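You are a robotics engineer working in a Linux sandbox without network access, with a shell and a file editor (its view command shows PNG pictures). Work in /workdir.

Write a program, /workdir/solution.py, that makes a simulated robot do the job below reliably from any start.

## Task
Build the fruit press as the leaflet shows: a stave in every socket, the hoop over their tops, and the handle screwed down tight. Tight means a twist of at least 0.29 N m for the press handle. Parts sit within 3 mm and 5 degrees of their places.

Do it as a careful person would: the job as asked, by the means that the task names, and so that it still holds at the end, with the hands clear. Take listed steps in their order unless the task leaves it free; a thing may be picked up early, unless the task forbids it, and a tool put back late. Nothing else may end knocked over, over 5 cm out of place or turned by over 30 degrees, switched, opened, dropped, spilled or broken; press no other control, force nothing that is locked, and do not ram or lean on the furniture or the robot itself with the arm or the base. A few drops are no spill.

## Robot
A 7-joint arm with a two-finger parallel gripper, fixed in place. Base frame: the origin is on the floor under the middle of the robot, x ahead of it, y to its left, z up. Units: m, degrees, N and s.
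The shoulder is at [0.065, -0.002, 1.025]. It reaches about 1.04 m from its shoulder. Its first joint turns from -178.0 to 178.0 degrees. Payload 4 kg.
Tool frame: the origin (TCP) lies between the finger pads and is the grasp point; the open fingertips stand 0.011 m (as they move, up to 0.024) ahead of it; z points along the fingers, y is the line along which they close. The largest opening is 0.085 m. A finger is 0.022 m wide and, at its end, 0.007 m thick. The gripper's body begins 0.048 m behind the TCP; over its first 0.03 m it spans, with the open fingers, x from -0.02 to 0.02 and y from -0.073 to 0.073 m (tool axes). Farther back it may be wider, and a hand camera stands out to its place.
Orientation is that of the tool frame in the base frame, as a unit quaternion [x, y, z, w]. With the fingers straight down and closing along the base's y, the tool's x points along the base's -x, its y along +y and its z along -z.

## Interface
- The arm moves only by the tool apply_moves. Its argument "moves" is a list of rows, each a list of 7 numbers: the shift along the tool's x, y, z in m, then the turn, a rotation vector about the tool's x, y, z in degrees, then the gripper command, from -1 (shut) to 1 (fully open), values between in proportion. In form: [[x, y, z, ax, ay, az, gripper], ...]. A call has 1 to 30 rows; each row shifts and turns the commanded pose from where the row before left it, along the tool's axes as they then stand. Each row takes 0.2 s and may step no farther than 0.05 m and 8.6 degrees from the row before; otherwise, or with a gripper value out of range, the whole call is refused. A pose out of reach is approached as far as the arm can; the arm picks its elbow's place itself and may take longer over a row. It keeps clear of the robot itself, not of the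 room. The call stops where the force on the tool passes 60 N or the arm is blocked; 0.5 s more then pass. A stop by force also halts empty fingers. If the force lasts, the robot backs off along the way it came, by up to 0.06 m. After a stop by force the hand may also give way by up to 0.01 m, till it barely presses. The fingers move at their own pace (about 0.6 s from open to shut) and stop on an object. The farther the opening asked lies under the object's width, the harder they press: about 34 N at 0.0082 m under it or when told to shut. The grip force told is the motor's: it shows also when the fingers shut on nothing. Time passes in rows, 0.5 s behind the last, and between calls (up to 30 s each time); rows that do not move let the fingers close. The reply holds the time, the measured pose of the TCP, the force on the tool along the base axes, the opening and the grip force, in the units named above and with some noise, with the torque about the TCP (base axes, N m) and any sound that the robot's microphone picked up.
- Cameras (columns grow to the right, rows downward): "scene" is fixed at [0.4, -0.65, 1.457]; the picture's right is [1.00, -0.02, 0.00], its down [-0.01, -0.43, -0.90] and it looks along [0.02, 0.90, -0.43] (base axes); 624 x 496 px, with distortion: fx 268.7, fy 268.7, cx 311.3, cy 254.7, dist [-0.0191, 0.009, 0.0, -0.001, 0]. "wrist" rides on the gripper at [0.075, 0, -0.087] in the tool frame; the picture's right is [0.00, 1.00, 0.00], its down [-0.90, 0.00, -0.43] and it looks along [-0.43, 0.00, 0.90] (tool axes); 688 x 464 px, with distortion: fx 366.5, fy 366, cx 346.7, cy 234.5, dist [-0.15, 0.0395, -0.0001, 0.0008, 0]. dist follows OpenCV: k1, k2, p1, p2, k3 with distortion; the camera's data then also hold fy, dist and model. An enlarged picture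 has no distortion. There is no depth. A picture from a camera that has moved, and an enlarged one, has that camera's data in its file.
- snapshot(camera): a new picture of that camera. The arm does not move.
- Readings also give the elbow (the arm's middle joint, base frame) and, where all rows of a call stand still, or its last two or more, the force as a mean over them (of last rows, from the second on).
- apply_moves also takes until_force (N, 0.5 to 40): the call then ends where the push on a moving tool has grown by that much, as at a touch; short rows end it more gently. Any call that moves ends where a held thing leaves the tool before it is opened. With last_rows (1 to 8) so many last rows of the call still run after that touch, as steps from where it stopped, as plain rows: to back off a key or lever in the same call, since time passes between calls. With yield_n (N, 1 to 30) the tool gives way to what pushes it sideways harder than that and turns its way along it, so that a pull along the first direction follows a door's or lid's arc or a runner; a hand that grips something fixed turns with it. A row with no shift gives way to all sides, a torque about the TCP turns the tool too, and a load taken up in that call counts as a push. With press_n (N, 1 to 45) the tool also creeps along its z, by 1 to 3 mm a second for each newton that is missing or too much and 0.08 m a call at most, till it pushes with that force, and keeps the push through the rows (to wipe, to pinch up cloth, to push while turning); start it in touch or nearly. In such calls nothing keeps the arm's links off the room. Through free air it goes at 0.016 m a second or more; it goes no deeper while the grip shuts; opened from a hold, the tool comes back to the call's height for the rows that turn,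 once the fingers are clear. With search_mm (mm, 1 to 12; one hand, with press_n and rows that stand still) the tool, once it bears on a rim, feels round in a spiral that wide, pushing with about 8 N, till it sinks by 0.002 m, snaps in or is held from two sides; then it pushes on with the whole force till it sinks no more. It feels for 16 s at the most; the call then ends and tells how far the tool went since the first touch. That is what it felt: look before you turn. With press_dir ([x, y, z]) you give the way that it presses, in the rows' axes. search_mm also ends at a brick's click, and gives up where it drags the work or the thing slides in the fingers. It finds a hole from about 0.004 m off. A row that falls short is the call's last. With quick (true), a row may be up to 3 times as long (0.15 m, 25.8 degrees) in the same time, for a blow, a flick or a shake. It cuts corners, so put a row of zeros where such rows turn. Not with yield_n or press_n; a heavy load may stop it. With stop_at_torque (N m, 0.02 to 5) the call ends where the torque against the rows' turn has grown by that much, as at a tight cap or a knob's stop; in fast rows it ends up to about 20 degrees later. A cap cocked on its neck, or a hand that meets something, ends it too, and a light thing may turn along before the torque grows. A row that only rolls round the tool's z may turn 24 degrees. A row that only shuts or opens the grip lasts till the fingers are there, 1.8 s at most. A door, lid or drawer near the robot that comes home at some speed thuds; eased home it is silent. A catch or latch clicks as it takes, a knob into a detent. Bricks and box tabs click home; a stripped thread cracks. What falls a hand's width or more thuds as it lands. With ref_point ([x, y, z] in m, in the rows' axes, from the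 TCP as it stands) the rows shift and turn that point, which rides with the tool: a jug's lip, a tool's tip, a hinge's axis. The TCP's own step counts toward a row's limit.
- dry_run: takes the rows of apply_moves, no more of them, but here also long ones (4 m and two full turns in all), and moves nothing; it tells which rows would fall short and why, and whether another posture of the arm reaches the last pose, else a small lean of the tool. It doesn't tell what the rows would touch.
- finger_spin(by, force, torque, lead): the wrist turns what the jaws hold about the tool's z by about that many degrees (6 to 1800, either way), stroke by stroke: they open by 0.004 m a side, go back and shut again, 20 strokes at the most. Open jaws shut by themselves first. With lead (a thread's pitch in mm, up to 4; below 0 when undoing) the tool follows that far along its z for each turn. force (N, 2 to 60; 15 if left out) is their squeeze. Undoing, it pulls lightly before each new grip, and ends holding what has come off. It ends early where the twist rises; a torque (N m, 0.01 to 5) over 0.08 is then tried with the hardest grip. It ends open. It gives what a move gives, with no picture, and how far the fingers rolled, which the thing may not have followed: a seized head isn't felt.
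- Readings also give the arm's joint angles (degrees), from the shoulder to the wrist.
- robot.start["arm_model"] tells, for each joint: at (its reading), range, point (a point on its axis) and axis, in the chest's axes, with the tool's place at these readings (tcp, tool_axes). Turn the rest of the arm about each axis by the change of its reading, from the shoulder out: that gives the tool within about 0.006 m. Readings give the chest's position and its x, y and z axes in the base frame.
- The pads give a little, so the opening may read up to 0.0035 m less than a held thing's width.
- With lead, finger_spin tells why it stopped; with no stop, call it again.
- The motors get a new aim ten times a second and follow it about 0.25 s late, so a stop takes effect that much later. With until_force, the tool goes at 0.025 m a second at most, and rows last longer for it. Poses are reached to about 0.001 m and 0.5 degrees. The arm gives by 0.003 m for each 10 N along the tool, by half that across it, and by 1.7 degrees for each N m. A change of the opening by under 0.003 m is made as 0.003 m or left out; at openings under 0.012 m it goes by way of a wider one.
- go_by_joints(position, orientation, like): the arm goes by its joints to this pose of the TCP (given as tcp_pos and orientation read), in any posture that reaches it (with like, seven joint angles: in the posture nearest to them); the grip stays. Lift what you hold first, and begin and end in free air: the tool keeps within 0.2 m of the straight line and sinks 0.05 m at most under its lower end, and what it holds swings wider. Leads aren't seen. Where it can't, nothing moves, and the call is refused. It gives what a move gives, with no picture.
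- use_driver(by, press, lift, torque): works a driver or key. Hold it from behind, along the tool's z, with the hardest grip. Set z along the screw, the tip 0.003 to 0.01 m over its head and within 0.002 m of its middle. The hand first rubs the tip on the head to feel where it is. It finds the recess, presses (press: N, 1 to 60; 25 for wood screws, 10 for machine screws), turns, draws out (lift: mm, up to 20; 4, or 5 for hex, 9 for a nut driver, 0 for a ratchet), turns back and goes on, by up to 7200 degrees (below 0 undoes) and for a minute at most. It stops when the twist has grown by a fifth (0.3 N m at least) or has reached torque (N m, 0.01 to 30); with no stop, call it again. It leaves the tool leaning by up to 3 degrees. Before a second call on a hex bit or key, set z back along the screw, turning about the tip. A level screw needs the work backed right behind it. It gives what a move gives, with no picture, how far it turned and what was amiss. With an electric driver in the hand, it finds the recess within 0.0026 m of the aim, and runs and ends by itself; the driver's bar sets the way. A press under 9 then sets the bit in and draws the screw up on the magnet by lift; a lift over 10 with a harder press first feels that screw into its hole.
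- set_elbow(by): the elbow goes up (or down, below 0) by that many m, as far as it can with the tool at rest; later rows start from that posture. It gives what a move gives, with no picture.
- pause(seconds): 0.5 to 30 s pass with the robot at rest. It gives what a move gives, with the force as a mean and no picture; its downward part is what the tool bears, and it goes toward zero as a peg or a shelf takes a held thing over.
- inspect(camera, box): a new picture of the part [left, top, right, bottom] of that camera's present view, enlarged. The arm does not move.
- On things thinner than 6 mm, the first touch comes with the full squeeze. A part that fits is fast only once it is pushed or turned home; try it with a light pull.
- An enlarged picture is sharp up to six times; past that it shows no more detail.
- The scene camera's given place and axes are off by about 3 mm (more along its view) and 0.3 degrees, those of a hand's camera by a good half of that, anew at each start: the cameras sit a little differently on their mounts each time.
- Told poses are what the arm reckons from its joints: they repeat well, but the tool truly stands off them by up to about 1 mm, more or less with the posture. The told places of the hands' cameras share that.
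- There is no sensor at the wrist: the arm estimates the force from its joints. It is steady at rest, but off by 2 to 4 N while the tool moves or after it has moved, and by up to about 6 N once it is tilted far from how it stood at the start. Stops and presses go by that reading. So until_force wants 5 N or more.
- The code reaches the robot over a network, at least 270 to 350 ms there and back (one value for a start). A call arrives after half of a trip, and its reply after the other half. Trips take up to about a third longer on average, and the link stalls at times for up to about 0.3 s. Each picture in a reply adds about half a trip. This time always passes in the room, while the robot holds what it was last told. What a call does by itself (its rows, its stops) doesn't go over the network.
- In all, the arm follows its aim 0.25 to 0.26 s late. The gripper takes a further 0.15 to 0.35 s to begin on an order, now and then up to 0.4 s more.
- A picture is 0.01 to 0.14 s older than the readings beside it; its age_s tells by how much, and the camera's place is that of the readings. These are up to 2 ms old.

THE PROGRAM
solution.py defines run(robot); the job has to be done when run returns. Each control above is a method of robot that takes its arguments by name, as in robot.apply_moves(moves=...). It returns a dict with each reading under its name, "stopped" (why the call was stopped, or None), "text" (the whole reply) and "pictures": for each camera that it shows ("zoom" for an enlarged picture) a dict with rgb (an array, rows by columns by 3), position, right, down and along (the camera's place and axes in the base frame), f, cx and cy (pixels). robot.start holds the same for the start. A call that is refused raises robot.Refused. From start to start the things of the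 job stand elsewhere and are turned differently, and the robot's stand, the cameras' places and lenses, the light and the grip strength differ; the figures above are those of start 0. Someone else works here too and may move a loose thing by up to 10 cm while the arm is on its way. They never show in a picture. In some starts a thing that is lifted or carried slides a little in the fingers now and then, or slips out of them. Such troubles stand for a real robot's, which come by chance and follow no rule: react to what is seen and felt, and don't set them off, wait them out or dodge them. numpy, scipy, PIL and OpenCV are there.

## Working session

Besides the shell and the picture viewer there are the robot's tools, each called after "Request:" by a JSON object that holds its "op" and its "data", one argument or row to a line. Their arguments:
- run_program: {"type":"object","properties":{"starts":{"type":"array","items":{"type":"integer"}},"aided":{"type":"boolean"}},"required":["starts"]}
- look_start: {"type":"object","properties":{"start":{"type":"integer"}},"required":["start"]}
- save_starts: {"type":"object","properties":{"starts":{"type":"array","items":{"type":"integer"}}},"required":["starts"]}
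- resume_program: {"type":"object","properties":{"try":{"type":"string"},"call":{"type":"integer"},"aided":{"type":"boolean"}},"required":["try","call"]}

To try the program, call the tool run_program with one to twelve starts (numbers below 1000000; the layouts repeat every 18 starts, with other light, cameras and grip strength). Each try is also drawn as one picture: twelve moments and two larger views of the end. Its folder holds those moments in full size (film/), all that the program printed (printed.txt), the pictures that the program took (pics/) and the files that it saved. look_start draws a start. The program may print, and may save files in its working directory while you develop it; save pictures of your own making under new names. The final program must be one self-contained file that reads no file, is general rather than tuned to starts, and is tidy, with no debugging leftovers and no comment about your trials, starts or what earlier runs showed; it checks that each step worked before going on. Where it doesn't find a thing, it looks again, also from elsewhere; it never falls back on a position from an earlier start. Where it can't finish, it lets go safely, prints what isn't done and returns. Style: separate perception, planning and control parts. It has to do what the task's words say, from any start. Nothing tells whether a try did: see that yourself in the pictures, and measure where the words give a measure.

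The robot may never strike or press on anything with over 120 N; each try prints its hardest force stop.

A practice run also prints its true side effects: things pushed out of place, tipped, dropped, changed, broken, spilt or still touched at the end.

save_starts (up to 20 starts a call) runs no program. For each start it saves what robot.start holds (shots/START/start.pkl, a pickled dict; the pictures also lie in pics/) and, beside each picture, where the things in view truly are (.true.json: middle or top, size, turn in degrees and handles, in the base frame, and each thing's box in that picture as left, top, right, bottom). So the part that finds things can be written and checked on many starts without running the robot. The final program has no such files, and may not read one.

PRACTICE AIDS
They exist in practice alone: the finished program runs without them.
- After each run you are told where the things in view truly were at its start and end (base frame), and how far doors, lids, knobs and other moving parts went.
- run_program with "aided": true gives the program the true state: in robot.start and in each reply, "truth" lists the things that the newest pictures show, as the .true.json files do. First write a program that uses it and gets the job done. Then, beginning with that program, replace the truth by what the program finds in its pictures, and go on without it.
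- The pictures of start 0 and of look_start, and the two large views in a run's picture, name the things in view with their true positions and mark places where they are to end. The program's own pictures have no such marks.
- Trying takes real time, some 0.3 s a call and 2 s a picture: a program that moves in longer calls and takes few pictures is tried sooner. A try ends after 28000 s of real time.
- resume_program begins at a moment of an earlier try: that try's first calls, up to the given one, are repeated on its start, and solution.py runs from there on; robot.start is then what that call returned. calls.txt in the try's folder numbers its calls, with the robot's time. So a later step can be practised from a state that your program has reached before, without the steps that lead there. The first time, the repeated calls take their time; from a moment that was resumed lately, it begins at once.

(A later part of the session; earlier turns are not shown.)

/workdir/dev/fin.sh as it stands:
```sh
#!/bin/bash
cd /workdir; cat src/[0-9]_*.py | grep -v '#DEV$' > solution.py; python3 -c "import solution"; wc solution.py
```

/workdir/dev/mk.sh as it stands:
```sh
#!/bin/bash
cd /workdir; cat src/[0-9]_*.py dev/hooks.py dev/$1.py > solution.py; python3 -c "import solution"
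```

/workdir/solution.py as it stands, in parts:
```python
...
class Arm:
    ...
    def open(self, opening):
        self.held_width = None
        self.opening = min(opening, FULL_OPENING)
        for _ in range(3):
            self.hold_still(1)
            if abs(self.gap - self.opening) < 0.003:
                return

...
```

Request:
{"op": "run_program", "data": {
  "starts": [18,22,24,25,26,27,30,32,19,20,28,35]
}}

```text
start 18: the program ran to its end; ended at 58 s after 32 calls; force stops 0; side effects: none; picture: runs/025_start18/film.png
truly, at the start (base frame, m): fruit press pan middle [0.612, 0.333, 0.843], turned 48.0 degrees; pressing plate middle [0.769, 0.22, 0.755], turned -46.0 degrees; pressing block middle [0.586, 0.124, 0.758], turned 15.0 degrees; pressing block middle [0.646, 0.038, 0.758], turned 32.0 degrees; pressing block middle [0.684, 0.168, 0.758], turned 115.0 degrees; thrust collar middle [0.378, 0.278, 0.746], turned -49.0 degrees; oak stave middle [0.418, 0.396, 0.746], turned -48.0 degrees; oak stave middle [0.331, 0.376, 0.746], turned -43.0 degrees; oak stave middle [0.282, 0.477, 0.746], turned -50.0 degrees; oak stave middle [0.216, 0.479, 0.746], turned -41.0 degrees; oak stave middle [0.214, 0.55, 0.746], turned -39.0 degrees; oak stave middle [0.168, 0.69, 0.746], turned -57.0 degrees; oak stave middle [0.507, 0.541, 0.746], turned -27.0 degrees; oak stave middle [0.422, 0.556, 0.746], turned -48.0 degrees; oak stave middle [0.399, 0.606, 0.746], turned -49.0 degrees; oak stave middle [0.352, 0.62, 0.746], turned -44.0 degrees
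truly, at the end (base frame, m): fruit press pan middle [0.612, 0.333, 0.843], turned 48.0 degrees; pressing plate middle [0.769, 0.22, 0.755], turned -46.0 degrees; pressing block middle [0.586, 0.124, 0.758], turned 15.0 degrees; pressing block middle [0.646, 0.038, 0.758], turned 32.0 degrees; pressing block middle [0.684, 0.168, 0.758], turned 115.0 degrees; thrust collar middle [0.378, 0.278, 0.746], turned -49.0 degrees; oak stave middle [0.418, 0.396, 0.746], turned -48.0 degrees; oak stave middle [0.331, 0.376, 0.746], turned -43.0 degrees; oak stave middle [0.282, 0.477, 0.746], turned -50.0 degrees; oak stave middle [0.216, 0.479, 0.746], turned -41.0 degrees; oak stave middle [0.214, 0.55, 0.746], turned -39.0 degrees; oak stave middle [0.168, 0.69, 0.746], turned -57.0 degrees; oak stave middle [0.507, 0.541, 0.746], turned -27.0 degrees; oak stave middle [0.422, 0.556, 0.746], turned -48.0 degrees; oak stave middle [0.399, 0.606, 0.746], turned -49.0 degrees; oak stave middle [0.352, 0.62, 0.746], turned -44.0 degrees
GAVE UP NameError("name 'LIMIT' is not defined") ['1 x plate', '3 x block', '12 x stave', '1 x hoop', '1 x collar', '1 x handle', 'tightening the handle', 'the last check']
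built 0

start 22: the program ran to its end; ended at 57 s after 32 calls; force stops 0; side effects: none; picture: runs/025_start22/film.png
truly, at the start (base frame, m): fruit press pan middle [0.614, 0.024, 0.843], turned -90.0 degrees; pressing plate middle [0.637, -0.193, 0.755], turned -103.0 degrees; pressing block middle [0.464, -0.169, 0.758], turned -100.0 degrees; pressing block middle [0.539, -0.348, 0.758], turned 172.0 degrees; pressing block middle [0.625, -0.353, 0.758], turned 137.0 degrees; thrust collar middle [0.456, -0.252, 0.746], turned -62.0 degrees; oak stave middle [0.486, 0.177, 0.746], turned -90.0 degrees; oak stave middle [0.456, 0.232, 0.746], turned -95.0 degrees; oak stave middle [0.473, 0.282, 0.746], turned -93.0 degrees; oak stave middle [0.458, 0.339, 0.746], turned -94.0 degrees; oak stave middle [0.45, 0.398, 0.746], turned -91.0 degrees; oak stave middle [0.535, 0.507, 0.746], turned -71.0 degrees; oak stave middle [0.671, 0.162, 0.746], turned -98.0 degrees; oak stave middle [0.662, 0.239, 0.746], turned -95.0 degrees; oak stave middle [0.628, 0.294, 0.746], turned -94.0 degrees; oak stave middle [0.618, 0.347, 0.746], turned -93.0 degrees
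truly, at the end (base frame, m): fruit press pan middle [0.614, 0.024, 0.843], turned -90.0 degrees; pressing plate middle [0.637, -0.193, 0.755], turned -103.0 degrees; pressing block middle [0.464, -0.169, 0.758], turned -100.0 degrees; pressing block middle [0.539, -0.348, 0.758], turned 172.0 degrees; pressing block middle [0.625, -0.353, 0.758], turned 137.0 degrees; thrust collar middle [0.456, -0.252, 0.746], turned -62.0 degrees; oak stave middle [0.486, 0.177, 0.746], turned -90.0 degrees; oak stave middle [0.456, 0.232, 0.746], turned -95.0 degrees; oak stave middle [0.473, 0.282, 0.746], turned -93.0 degrees; oak stave middle [0.458, 0.339, 0.746], turned -94.0 degrees; oak stave middle [0.45, 0.398, 0.746], turned -91.0 degrees; oak stave middle [0.535, 0.507, 0.746], turned -71.0 degrees; oak stave middle [0.671, 0.162, 0.746], turned -98.0 degrees; oak stave middle [0.662, 0.239, 0.746], turned -95.0 degrees; oak stave middle [0.628, 0.294, 0.746], turned -94.0 degrees; oak stave middle [0.618, 0.347, 0.746], turned -93.0 degrees
GAVE UP NameError("name 'LIMIT' is not defined") ['1 x plate', '3 x block', '12 x stave', '1 x hoop', '1 x collar', '1 x handle', 'tightening the handle', 'the last check']
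built 0

start 24: the program ran to its end; ended at 56 s after 32 calls; force stops 0; side effects: none; picture: runs/025_start24/film.png
truly, at the start (base frame, m): fruit press pan middle [0.641, 0.139, 0.843], turned -92.0 degrees; pressing plate middle [0.689, -0.072, 0.755], turned -177.0 degrees; pressing block middle [0.558, -0.08, 0.758], turned 72.0 degrees; pressing block middle [0.436, 0.207, 0.758], turned -102.0 degrees; pressing block middle [0.501, -0.248, 0.758], turned 116.0 degrees; thrust collar middle [0.483, -0.157, 0.746], turned 56.0 degrees; oak stave middle [0.486, 0.276, 0.746], turned -82.0 degrees; oak stave middle [0.479, 0.343, 0.746], turned -84.0 degrees; oak stave middle [0.443, 0.397, 0.746], turned -91.0 degrees; oak stave middle [0.454, 0.444, 0.746], turned -86.0 degrees; oak stave middle [0.45, 0.503, 0.746], turned -87.0 degrees; oak stave middle [0.487, 0.564, 0.746], turned -100.0 degrees; oak stave middle [0.678, 0.293, 0.746], turned -94.0 degrees; oak stave middle [0.696, 0.344, 0.746], turned -84.0 degrees; oak stave middle [0.64, 0.391, 0.746], turned -91.0 degrees; oak stave middle [0.611, 0.438, 0.746], turned -87.0 degrees
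truly, at the end (base frame, m): fruit press pan middle [0.641, 0.139, 0.843], turned -92.0 degrees; pressing plate middle [0.689, -0.072, 0.755], turned -177.0 degrees; pressing block middle [0.558, -0.08, 0.758], turned 72.0 degrees; pressing block middle [0.436, 0.207, 0.758], turned -102.0 degrees; pressing block middle [0.501, -0.248, 0.758], turned 116.0 degrees; thrust collar middle [0.483, -0.157, 0.746], turned 56.0 degrees; oak stave middle [0.486, 0.276, 0.746], turned -82.0 degrees; oak stave middle [0.479, 0.343, 0.746], turned -84.0 degrees; oak stave middle [0.443, 0.397, 0.746], turned -91.0 degrees; oak stave middle [0.454, 0.444, 0.746], turned -86.0 degrees; oak stave middle [0.45, 0.503, 0.746], turned -87.0 degrees; oak stave middle [0.487, 0.564, 0.746], turned -100.0 degrees; oak stave middle [0.678, 0.293, 0.746], turned -94.0 degrees; oak stave middle [0.696, 0.344, 0.746], turned -84.0 degrees; oak stave middle [0.64, 0.391, 0.746], turned -91.0 degrees; oak stave middle [0.611, 0.438, 0.746], turned -87.0 degrees
GAVE UP NameError("name 'LIMIT' is not defined") ['1 x plate', '3 x block', '12 x stave', '1 x hoop', '1 x collar', '1 x handle', 'tightening the handle', 'the last check']
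built 0

start 25: the program ran to its end; ended at 59 s after 32 calls; force stops 0; side effects: none; picture: runs/025_start25/film.png
truly, at the start (base frame, m): fruit press pan middle [0.637, -0.049, 0.843], turned -89.0 degrees; pressing plate middle [0.603, -0.302, 0.755], turned -52.0 degrees; pressing block middle [0.436, -0.431, 0.758], turned -41.0 degrees; pressing block middle [0.444, -0.348, 0.758], turned -69.0 degrees; pressing block middle [0.407, -0.151, 0.758], turned 110.0 degrees; thrust collar middle [0.555, -0.194, 0.746], turned 170.0 degrees; oak stave middle [0.47, 0.092, 0.746], turned -98.0 degrees; oak stave middle [0.464, 0.146, 0.746], turned -87.0 degrees; oak stave middle [0.466, 0.191, 0.746], turned -87.0 degrees; oak stave middle [0.453, 0.234, 0.746], turned -92.0 degrees; oak stave middle [0.467, 0.283, 0.746], turned -96.0 degrees; oak stave middle [0.495, 0.348, 0.746], turned -98.0 degrees; oak stave middle [0.678, 0.082, 0.746], turned -91.0 degrees; oak stave middle [0.679, 0.132, 0.746], turned -92.0 degrees; oak stave middle [0.632, 0.191, 0.746], turned -101.0 degrees; oak stave middle [0.614, 0.247, 0.746], turned -94.0 degrees
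truly, at the end (base frame, m): fruit press pan middle [0.637, -0.049, 0.843], turned -89.0 degrees; pressing plate middle [0.603, -0.302, 0.755], turned -52.0 degrees; pressing block middle [0.436, -0.431, 0.758], turned -41.0 degrees; pressing block middle [0.444, -0.348, 0.758], turned -69.0 degrees; pressing block middle [0.407, -0.151, 0.758], turned 110.0 degrees; thrust collar middle [0.555, -0.194, 0.746], turned 170.0 degrees; oak stave middle [0.47, 0.092, 0.746], turned -98.0 degrees; oak stave middle [0.464, 0.146, 0.746], turned -87.0 degrees; oak stave middle [0.466, 0.191, 0.746], turned -87.0 degrees; oak stave middle [0.453, 0.234, 0.746], turned -92.0 degrees; oak stave middle [0.467, 0.283, 0.746], turned -96.0 degrees; oak stave middle [0.495, 0.348, 0.746], turned -98.0 degrees; oak stave middle [0.678, 0.082, 0.746], turned -91.0 degrees; oak stave middle [0.679, 0.132, 0.746], turned -92.0 degrees; oak stave middle [0.632, 0.191, 0.746], turned -101.0 degrees; oak stave middle [0.614, 0.247, 0.746], turned -94.0 degrees
GAVE UP NameError("name 'LIMIT' is not defined") ['1 x plate', '3 x block', '12 x stave', '1 x hoop', '1 x collar', '1 x handle', 'tightening the handle', 'the last check']
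built 0

start 26: the program ran to its end; ended at 61 s after 32 calls; force stops 0; side effects: none; picture: runs/025_start26/film.png
truly, at the start (base frame, m): fruit press pan middle [0.656, 0.158, 0.843], turned -44.0 degrees; pressing plate middle [0.872, 0.072, 0.755], turned -15.0 degrees; pressing block middle [0.746, -0.135, 0.758], turned -152.0 degrees; pressing block middle [0.855, -0.12, 0.758], turned 79.0 degrees; pressing block middle [0.788, -0.049, 0.758], turned 82.0 degrees; thrust collar middle [0.674, -0.04, 0.746], turned -15.0 degrees; oak stave middle [0.504, 0.2, 0.746], turned -41.0 degrees; oak stave middle [0.418, 0.203, 0.746], turned -44.0 degrees; oak stave middle [0.415, 0.272, 0.746], turned -47.0 degrees; oak stave middle [0.389, 0.308, 0.746], turned -44.0 degrees; oak stave middle [0.329, 0.316, 0.746], turned -36.0 degrees; oak stave middle [0.281, 0.381, 0.746], turned -53.0 degrees; oak stave middle [0.634, 0.334, 0.746], turned -55.0 degrees; oak stave middle [0.551, 0.325, 0.746], turned -49.0 degrees; oak stave middle [0.53, 0.386, 0.746], turned -51.0 degrees; oak stave middle [0.488, 0.414, 0.746], turned -41.0 degrees
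truly, at the end (base frame, m): fruit press pan middle [0.656, 0.158, 0.843], turned -44.0 degrees; pressing plate middle [0.872, 0.072, 0.755], turned -15.0 degrees; pressing block middle [0.746, -0.135, 0.758], turned -152.0 degrees; pressing block middle [0.855, -0.12, 0.758], turned 79.0 degrees; pressing block middle [0.788, -0.049, 0.758], turned 82.0 degrees; thrust collar middle [0.674, -0.04, 0.746], turned -15.0 degrees; oak stave middle [0.504, 0.2, 0.746], turned -41.0 degrees; oak stave middle [0.418, 0.203, 0.746], turned -44.0 degrees; oak stave middle [0.415, 0.272, 0.746], turned -47.0 degrees; oak stave middle [0.389, 0.308, 0.746], turned -44.0 degrees; oak stave middle [0.329, 0.316, 0.746], turned -36.0 degrees; oak stave middle [0.281, 0.381, 0.746], turned -53.0 degrees; oak stave middle [0.634, 0.334, 0.746], turned -55.0 degrees; oak stave middle [0.551, 0.325, 0.746], turned -49.0 degrees; oak stave middle [0.53, 0.386, 0.746], turned -51.0 degrees; oak stave middle [0.488, 0.414, 0.746], turned -41.0 degrees
GAVE UP NameError("name 'LIMIT' is not defined") ['1 x plate', '3 x block', '12 x stave', '1 x hoop', '1 x collar', '1 x handle', 'tightening the handle', 'the last check']
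built 0

start 27: the program ran to its end; ended at 61 s after 32 calls; force stops 0; side effects: none; picture: runs/025_start27/film.png
truly, at the start (base frame, m): fruit press pan middle [0.488, 0.324, 0.843], turned -52.0 degrees; pressing plate middle [0.675, 0.221, 0.755], turned -40.0 degrees; pressing block middle [0.51, 0.111, 0.758], turned 17.0 degrees; pressing block middle [0.652, 0.064, 0.758], turned -32.0 degrees; pressing block middle [0.727, 0.008, 0.758], turned 32.0 degrees; thrust collar middle [0.719, 0.103, 0.746], turned -96.0 degrees; oak stave middle [0.261, 0.323, 0.746], turned -42.0 degrees; oak stave middle [0.232, 0.362, 0.746], turned -40.0 degrees; oak stave middle [0.194, 0.403, 0.746], turned -42.0 degrees; oak stave middle [0.171, 0.445, 0.746], turned -42.0 degrees; oak stave middle [0.112, 0.465, 0.746], turned -46.0 degrees; oak stave middle [0.065, 0.515, 0.746], turned -73.0 degrees; oak stave middle [0.385, 0.437, 0.746], turned -36.0 degrees; oak stave middle [0.398, 0.532, 0.746], turned -40.0 degrees; oak stave middle [0.323, 0.533, 0.746], turned -50.0 degrees; oak stave middle [0.28, 0.571, 0.746], turned -46.0 degrees
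truly, at the end (base frame, m): fruit press pan middle [0.488, 0.324, 0.843], turned -52.0 degrees; pressing plate middle [0.675, 0.221, 0.755], turned -40.0 degrees; pressing block middle [0.51, 0.111, 0.758], turned 17.0 degrees; pressing block middle [0.652, 0.064, 0.758], turned -32.0 degrees; pressing block middle [0.727, 0.008, 0.758], turned 32.0 degrees; thrust collar middle [0.719, 0.103, 0.746], turned -96.0 degrees; oak stave middle [0.261, 0.323, 0.746], turned -42.0 degrees; oak stave middle [0.232, 0.362, 0.746], turned -40.0 degrees; oak stave middle [0.194, 0.403, 0.746], turned -42.0 degrees; oak stave middle [0.171, 0.445, 0.746], turned -42.0 degrees; oak stave middle [0.112, 0.465, 0.746], turned -46.0 degrees; oak stave middle [0.065, 0.515, 0.746], turned -73.0 degrees; oak stave middle [0.385, 0.437, 0.746], turned -36.0 degrees; oak stave middle [0.398, 0.532, 0.746], turned -40.0 degrees; oak stave middle [0.323, 0.533, 0.746], turned -50.0 degrees; oak stave middle [0.28, 0.571, 0.746], turned -46.0 degrees
GAVE UP NameError("name 'LIMIT' is not defined") ['1 x plate', '3 x block', '12 x stave', '1 x hoop', '1 x collar', '1 x handle', 'tightening the handle', 'the last check']
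built 0

start 30: the program ran to its end; ended at 61 s after 32 calls; force stops 0; side effects: none; picture: runs/025_start30/film.png
truly, at the start (base frame, m): fruit press pan middle [0.507, 0.442, 0.843], turned -45.0 degrees; pressing plate middle [0.715, 0.373, 0.755], turned -56.0 degrees; pressing block middle [0.401, 0.236, 0.758], turned 165.0 degrees; pressing block middle [0.674, 0.141, 0.758], turned 126.0 degrees; pressing block middle [0.794, 0.004, 0.758], turned -33.0 degrees; thrust collar middle [0.549, 0.226, 0.746], turned 37.0 degrees; oak stave middle [0.301, 0.432, 0.746], turned -52.0 degrees; oak stave middle [0.277, 0.481, 0.746], turned -46.0 degrees; oak stave middle [0.245, 0.515, 0.746], turned -51.0 degrees; oak stave middle [0.199, 0.544, 0.746], turned -50.0 degrees; oak stave middle [0.145, 0.563, 0.746], turned -46.0 degrees; oak stave middle [0.117, 0.599, 0.746], turned -51.0 degrees; oak stave middle [0.426, 0.556, 0.746], turned -50.0 degrees; oak stave middle [0.39, 0.594, 0.746], turned -43.0 degrees; oak stave middle [0.351, 0.638, 0.746], turned -45.0 degrees; oak stave middle [0.314, 0.675, 0.746], turned -43.0 degrees
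truly, at the end (base frame, m): fruit press pan middle [0.507, 0.442, 0.843], turned -45.0 degrees; pressing plate middle [0.715, 0.373, 0.755], turned -56.0 degrees; pressing block middle [0.401, 0.236, 0.758], turned 165.0 degrees; pressing block middle [0.674, 0.141, 0.758], turned 126.0 degrees; pressing block middle [0.794, 0.004, 0.758], turned -33.0 degrees; thrust collar middle [0.549, 0.226, 0.746], turned 37.0 degrees; oak stave middle [0.301, 0.432, 0.746], turned -52.0 degrees; oak stave middle [0.277, 0.481, 0.746], turned -46.0 degrees; oak stave middle [0.245, 0.515, 0.746], turned -51.0 degrees; oak stave middle [0.199, 0.544, 0.746], turned -50.0 degrees; oak stave middle [0.145, 0.563, 0.746], turned -46.0 degrees; oak stave middle [0.117, 0.599, 0.746], turned -51.0 degrees; oak stave middle [0.426, 0.556, 0.746], turned -50.0 degrees; oak stave middle [0.39, 0.594, 0.746], turned -43.0 degrees; oak stave middle [0.351, 0.638, 0.746], turned -45.0 degrees; oak stave middle [0.314, 0.675, 0.746], turned -43.0 degrees
GAVE UP NameError("name 'LIMIT' is not defined") ['1 x plate', '3 x block', '12 x stave', '1 x hoop', '1 x collar', '1 x handle', 'tightening the handle', 'the last check']
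built 0

start 32: the program ran to its end; ended at 61 s after 32 calls; force stops 0; side effects: none; picture: runs/025_start32/film.png
truly, at the start (base frame, m): fruit press pan middle [0.322, -0.493, 0.843], turned -137.0 degrees; pressing plate middle [0.218, -0.646, 0.755], turned 129.0 degrees; pressing block middle [0.11, -0.584, 0.758], turned -45.0 degrees; pressing block middle [-0.038, -0.656, 0.758], turned -90.0 degrees; pressing block middle [-0.012, -0.55, 0.758], turned -177.0 degrees; thrust collar middle [0.195, -0.353, 0.746], turned -35.0 degrees; oak stave middle [0.342, -0.286, 0.746], turned -136.0 degrees; oak stave middle [0.365, -0.234, 0.746], turned -139.0 degrees; oak stave middle [0.386, -0.188, 0.746], turned -140.0 degrees; oak stave middle [0.436, -0.153, 0.746], turned -143.0 degrees; oak stave middle [0.47, -0.115, 0.746], turned -133.0 degrees; oak stave middle [0.593, -0.094, 0.746], turned -127.0 degrees; oak stave middle [0.433, -0.398, 0.746], turned -136.0 degrees; oak stave middle [0.478, -0.371, 0.746], turned -141.0 degrees; oak stave middle [0.584, -0.371, 0.746], turned -135.0 degrees; oak stave middle [0.56, -0.288, 0.746], turned -132.0 degrees
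truly, at the end (base frame, m): fruit press pan middle [0.322, -0.493, 0.843], turned -137.0 degrees; pressing plate middle [0.218, -0.646, 0.755], turned 129.0 degrees; pressing block middle [0.11, -0.584, 0.758], turned -45.0 degrees; pressing block middle [-0.038, -0.656, 0.758], turned -90.0 degrees; pressing block middle [-0.012, -0.55, 0.758], turned -177.0 degrees; thrust collar middle [0.195, -0.353, 0.746], turned -35.0 degrees; oak stave middle [0.342, -0.286, 0.746], turned -136.0 degrees; oak stave middle [0.365, -0.234, 0.746], turned -139.0 degrees; oak stave middle [0.386, -0.188, 0.746], turned -140.0 degrees; oak stave middle [0.436, -0.153, 0.746], turned -143.0 degrees; oak stave middle [0.47, -0.115, 0.746], turned -133.0 degrees; oak stave middle [0.593, -0.094, 0.746], turned -127.0 degrees; oak stave middle [0.433, -0.398, 0.746], turned -136.0 degrees; oak stave middle [0.478, -0.371, 0.746], turned -141.0 degrees; oak stave middle [0.584, -0.371, 0.746], turned -135.0 degrees; oak stave middle [0.56, -0.288, 0.746], turned -132.0 degrees
GAVE UP NameError("name 'LIMIT' is not defined") ['1 x plate', '3 x block', '12 x stave', '1 x hoop', '1 x collar', '1 x handle', 'tightening the handle', 'the last check']
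built 0

start 19: the program ran to its end; ended at 63 s after 32 calls; force stops 0; side effects: none; picture: runs/025_start19/film.png
truly, at the start (base frame, m): fruit press pan middle [0.525, 0.324, 0.843], turned -47.0 degrees; pressing plate middle [0.704, 0.23, 0.755], turned -53.0 degrees; pressing block middle [0.623, 0.079, 0.758], turned 71.0 degrees; pressing block middle [0.602, 0.171, 0.758], turned 115.0 degrees; pressing block middle [0.763, -0.1, 0.758], turned 70.0 degrees; thrust collar middle [0.564, 0.026, 0.746], turned -23.0 degrees; oak stave middle [0.306, 0.345, 0.746], turned -45.0 degrees; oak stave middle [0.293, 0.407, 0.746], turned -31.0 degrees; oak stave middle [0.243, 0.449, 0.746], turned -54.0 degrees; oak stave middle [0.186, 0.475, 0.746], turned -48.0 degrees; oak stave middle [0.153, 0.511, 0.746], turned -45.0 degrees; oak stave middle [0.134, 0.66, 0.746], turned -40.0 degrees; oak stave middle [0.458, 0.501, 0.746], turned -61.0 degrees; oak stave middle [0.408, 0.539, 0.746], turned -38.0 degrees; oak stave middle [0.369, 0.571, 0.746], turned -44.0 degrees; oak stave middle [0.364, 0.647, 0.746], turned -40.0 degrees
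truly, at the end (base frame, m): fruit press pan middle [0.525, 0.324, 0.843], turned -47.0 degrees; pressing plate middle [0.704, 0.23, 0.755], turned -53.0 degrees; pressing block middle [0.623, 0.079, 0.758], turned 71.0 degrees; pressing block middle [0.602, 0.171, 0.758], turned 115.0 degrees; pressing block middle [0.763, -0.1, 0.758], turned 70.0 degrees; thrust collar middle [0.564, 0.026, 0.746], turned -23.0 degrees; oak stave middle [0.306, 0.345, 0.746], turned -45.0 degrees; oak stave middle [0.293, 0.407, 0.746], turned -31.0 degrees; oak stave middle [0.243, 0.449, 0.746], turned -54.0 degrees; oak stave middle [0.186, 0.475, 0.746], turned -48.0 degrees; oak stave middle [0.153, 0.511, 0.746], turned -45.0 degrees; oak stave middle [0.134, 0.66, 0.746], turned -40.0 degrees; oak stave middle [0.458, 0.501, 0.746], turned -61.0 degrees; oak stave middle [0.408, 0.539, 0.746], turned -38.0 degrees; oak stave middle [0.369, 0.571, 0.746], turned -44.0 degrees; oak stave middle [0.364, 0.647, 0.746], turned -40.0 degrees
GAVE UP NameError("name 'LIMIT' is not defined") ['1 x plate', '3 x block', '12 x stave', '1 x hoop', '1 x collar', '1 x handle', 'tightening the handle', 'the last check']
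built 0

start 20: the program ran to its end; ended at 59 s after 32 calls; force stops 0; side effects: none; picture: runs/025_start20/film.png
truly, at the start (base frame, m): fruit press pan middle [0.581, 0.014, 0.843], turned -88.0 degrees; pressing plate middle [0.495, -0.181, 0.755], turned 37.0 degrees; pressing block middle [0.505, -0.378, 0.758], turned 158.0 degrees; pressing block middle [0.398, -0.355, 0.758], turned -87.0 degrees; pressing block middle [0.365, -0.242, 0.758], turned -136.0 degrees; thrust collar middle [0.467, -0.286, 0.746], turned -100.0 degrees; oak stave middle [0.424, 0.181, 0.746], turned -86.0 degrees; oak stave middle [0.439, 0.235, 0.746], turned -82.0 degrees; oak stave middle [0.404, 0.301, 0.746], turned -90.0 degrees; oak stave middle [0.448, 0.354, 0.746], turned -93.0 degrees; oak stave middle [0.435, 0.402, 0.746], turned -95.0 degrees; oak stave middle [0.523, 0.523, 0.746], turned -100.0 degrees; oak stave middle [0.612, 0.167, 0.746], turned -89.0 degrees; oak stave middle [0.582, 0.228, 0.746], turned -83.0 degrees; oak stave middle [0.582, 0.276, 0.746], turned -92.0 degrees; oak stave middle [0.653, 0.326, 0.746], turned -84.0 degrees
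truly, at the end (base frame, m): fruit press pan middle [0.581, 0.014, 0.843], turned -88.0 degrees; pressing plate middle [0.495, -0.181, 0.755], turned 37.0 degrees; pressing block middle [0.505, -0.378, 0.758], turned 158.0 degrees; pressing block middle [0.398, -0.355, 0.758], turned -87.0 degrees; pressing block middle [0.365, -0.242, 0.758], turned -136.0 degrees; thrust collar middle [0.467, -0.286, 0.746], turned -100.0 degrees; oak stave middle [0.424, 0.181, 0.746], turned -86.0 degrees; oak stave middle [0.439, 0.235, 0.746], turned -82.0 degrees; oak stave middle [0.404, 0.301, 0.746], turned -90.0 degrees; oak stave middle [0.448, 0.354, 0.746], turned -93.0 degrees; oak stave middle [0.435, 0.402, 0.746], turned -95.0 degrees; oak stave middle [0.523, 0.523, 0.746], turned -100.0 degrees; oak stave middle [0.612, 0.167, 0.746], turned -89.0 degrees; oak stave middle [0.582, 0.228, 0.746], turned -83.0 degrees; oak stave middle [0.582, 0.276, 0.746], turned -92.0 degrees; oak stave middle [0.653, 0.326, 0.746], turned -84.0 degrees
GAVE UP NameError("name 'LIMIT' is not defined") ['1 x plate', '3 x block', '12 x stave', '1 x hoop', '1 x collar', '1 x handle', 'tightening the handle', 'the last check']
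built 0

start 28: the program ran to its end; ended at 61 s after 32 calls; force stops 0; side effects: none; picture: runs/025_start28/film.png
truly, at the start (base frame, m): fruit press pan middle [0.571, 0.038, 0.843], turned -96.0 degrees; pressing plate middle [0.628, -0.175, 0.755], turned 155.0 degrees; pressing block middle [0.503, -0.131, 0.758], turned -84.0 degrees; pressing block middle [0.428, -0.333, 0.758], turned 148.0 degrees; pressing block middle [0.373, -0.166, 0.758], turned -86.0 degrees; thrust collar middle [0.385, -0.077, 0.746], turned 40.0 degrees; oak stave middle [0.414, 0.184, 0.746], turned -96.0 degrees; oak stave middle [0.438, 0.237, 0.746], turned -90.0 degrees; oak stave middle [0.398, 0.286, 0.746], turned -91.0 degrees; oak stave middle [0.448, 0.341, 0.746], turned -78.0 degrees; oak stave middle [0.423, 0.397, 0.746], turned -87.0 degrees; oak stave middle [0.542, 0.521, 0.746], turned -76.0 degrees; oak stave middle [0.592, 0.195, 0.746], turned -89.0 degrees; oak stave middle [0.581, 0.252, 0.746], turned -90.0 degrees; oak stave middle [0.609, 0.294, 0.746], turned -88.0 degrees; oak stave middle [0.602, 0.34, 0.746], turned -88.0 degrees
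truly, at the end (base frame, m): fruit press pan middle [0.571, 0.038, 0.843], turned -96.0 degrees; pressing plate middle [0.628, -0.175, 0.755], turned 155.0 degrees; pressing block middle [0.503, -0.131, 0.758], turned -84.0 degrees; pressing block middle [0.428, -0.333, 0.758], turned 148.0 degrees; pressing block middle [0.373, -0.166, 0.758], turned -86.0 degrees; thrust collar middle [0.385, -0.077, 0.746], turned 40.0 degrees; oak stave middle [0.414, 0.184, 0.746], turned -96.0 degrees; oak stave middle [0.438, 0.237, 0.746], turned -90.0 degrees; oak stave middle [0.398, 0.286, 0.746], turned -91.0 degrees; oak stave middle [0.448, 0.341, 0.746], turned -78.0 degrees; oak stave middle [0.423, 0.397, 0.746], turned -87.0 degrees; oak stave middle [0.542, 0.521, 0.746], turned -76.0 degrees; oak stave middle [0.592, 0.195, 0.746], turned -89.0 degrees; oak stave middle [0.581, 0.252, 0.746], turned -90.0 degrees; oak stave middle [0.609, 0.294, 0.746], turned -88.0 degrees; oak stave middle [0.602, 0.34, 0.746], turned -88.0 degrees
GAVE UP NameError("name 'LIMIT' is not defined") ['1 x plate', '3 x block', '12 x stave', '1 x hoop', '1 x collar', '1 x handle', 'tightening the handle', 'the last check']
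built 0

start 35: the program ran to its end; ended at 60 s after 32 calls; force stops 0; side effects: none; picture: runs/025_start35/film.png
truly, at the start (base frame, m): fruit press pan middle [0.612, -0.047, 0.843], turned -88.0 degrees; pressing plate middle [0.657, -0.269, 0.755], turned -65.0 degrees; pressing block middle [0.481, -0.218, 0.758], turned 79.0 degrees; pressing block middle [0.505, -0.319, 0.758], turned -71.0 degrees; pressing block middle [0.493, -0.429, 0.758], turned 66.0 degrees; thrust collar middle [0.408, -0.403, 0.746], turned -115.0 degrees; oak stave middle [0.499, 0.108, 0.746], turned -104.0 degrees; oak stave middle [0.464, 0.175, 0.746], turned -94.0 degrees; oak stave middle [0.46, 0.24, 0.746], turned -79.0 degrees; oak stave middle [0.477, 0.295, 0.746], turned -89.0 degrees; oak stave middle [0.451, 0.353, 0.746], turned -93.0 degrees; oak stave middle [0.469, 0.428, 0.746], turned -74.0 degrees; oak stave middle [0.659, 0.104, 0.746], turned -76.0 degrees; oak stave middle [0.644, 0.183, 0.746], turned -88.0 degrees; oak stave middle [0.652, 0.232, 0.746], turned -93.0 degrees; oak stave middle [0.63, 0.278, 0.746], turned -94.0 degrees
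truly, at the end (base frame, m): fruit press pan middle [0.612, -0.047, 0.843], turned -88.0 degrees; pressing plate middle [0.657, -0.269, 0.755], turned -65.0 degrees; pressing block middle [0.481, -0.218, 0.758], turned 79.0 degrees; pressing block middle [0.505, -0.319, 0.758], turned -71.0 degrees; pressing block middle [0.493, -0.429, 0.758], turned 66.0 degrees; thrust collar middle [0.408, -0.403, 0.746], turned -115.0 degrees; oak stave middle [0.499, 0.108, 0.746], turned -104.0 degrees; oak stave middle [0.464, 0.175, 0.746], turned -94.0 degrees; oak stave middle [0.46, 0.24, 0.746], turned -79.0 degrees; oak stave middle [0.477, 0.295, 0.746], turned -89.0 degrees; oak stave middle [0.451, 0.353, 0.746], turned -93.0 degrees; oak stave middle [0.469, 0.428, 0.746], turned -74.0 degrees; oak stave middle [0.659, 0.104, 0.746], turned -76.0 degrees; oak stave middle [0.644, 0.183, 0.746], turned -88.0 degrees; oak stave middle [0.652, 0.232, 0.746], turned -93.0 degrees; oak stave middle [0.63, 0.278, 0.746], turned -94.0 degrees
GAVE UP NameError("name 'LIMIT' is not defined") ['1 x plate', '3 x block', '12 x stave', '1 x hoop', '1 x collar', '1 x handle', 'tightening the handle', 'the last check']
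built 0
```

```bash
cd /workdir && sed -i '/>= LIMIT: return/d' src/5_job.py && cat > dev/names.py <<'EOF'
import ast,builtins,symtable,re,sys
src=open('/workdir/solution.py').read()
top=symtable.symtable(src,'s','exec'); defined={s.get_name() for s in top.get_symbols() if s.is_assigned() or s.is_imported() or s.is_namespace()}
def walk(t):
    for s in t.get_symbols():
        if s.is_referenced() and s.is_global() and s.get_name() not in defined and not hasattr(builtins,s.get_name()): print('UNDEFINED',s.get_name(),'in',t.get_name())
    for c in t.get_children(): walk(c)
walk(top)
tree=ast.parse(src)
attrs={n.name for n in ast.walk(tree) if isinstance(n,(ast.FunctionDef,ast.ClassDef))}|{n.attr for n in ast.walk(tree) if isinstance(n,ast.Attribute) and isinstance(n.ctx,ast.Store)}|{n.id for n in ast.walk(tree) if isinstance(n,ast.Name) and isinstance(n.ctx,ast.Store)}
own=('self','world','arm','planner','eyes','kin','view','thing','held','plan','job','obstacles','kind')
for n in ast.walk(tree):
    if isinstance(n,ast.Attribute) and (getattr(n.value,'id',None) in own or getattr(n.value,'attr',None) in own) and n.attr not in attrs: print('NO ATTR',ast.unparse(n),n.lineno)
if len(sys.argv)>1:
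    for name in sorted(defined|{n.name for n in ast.walk(tree) if isinstance(n,ast.FunctionDef)}):
        if len(re.findall(r'\b'+name+r'\b',src))<2 and not name.startswith('__'): print('unused',name)
    print('longest line',max(map(len,src.split('\n'))))
EOF
sed -i 's/python3 -c "import solution"/python3 -c "import solution"; python3 dev\/names.py/' dev/mk.sh; sed -i 's/python3 -c "import solution"/python3 -c "import solution"; python3 dev\/names.py all/' dev/fin.sh; bash dev/fin.sh; bash dev/mk.sh x1; for d in runs/025_*; do grep -E "examine|SETBACK" $d/log.txt; grep " loose " $d/log.txt | tr ')' '\n' | grep -c "('" ; done | tr '\n' ' '
```

```text
longest line 123
  2338  13902 115210 solution.py
19 19 19 19 19 19 19 19 19 19 19 19 
```

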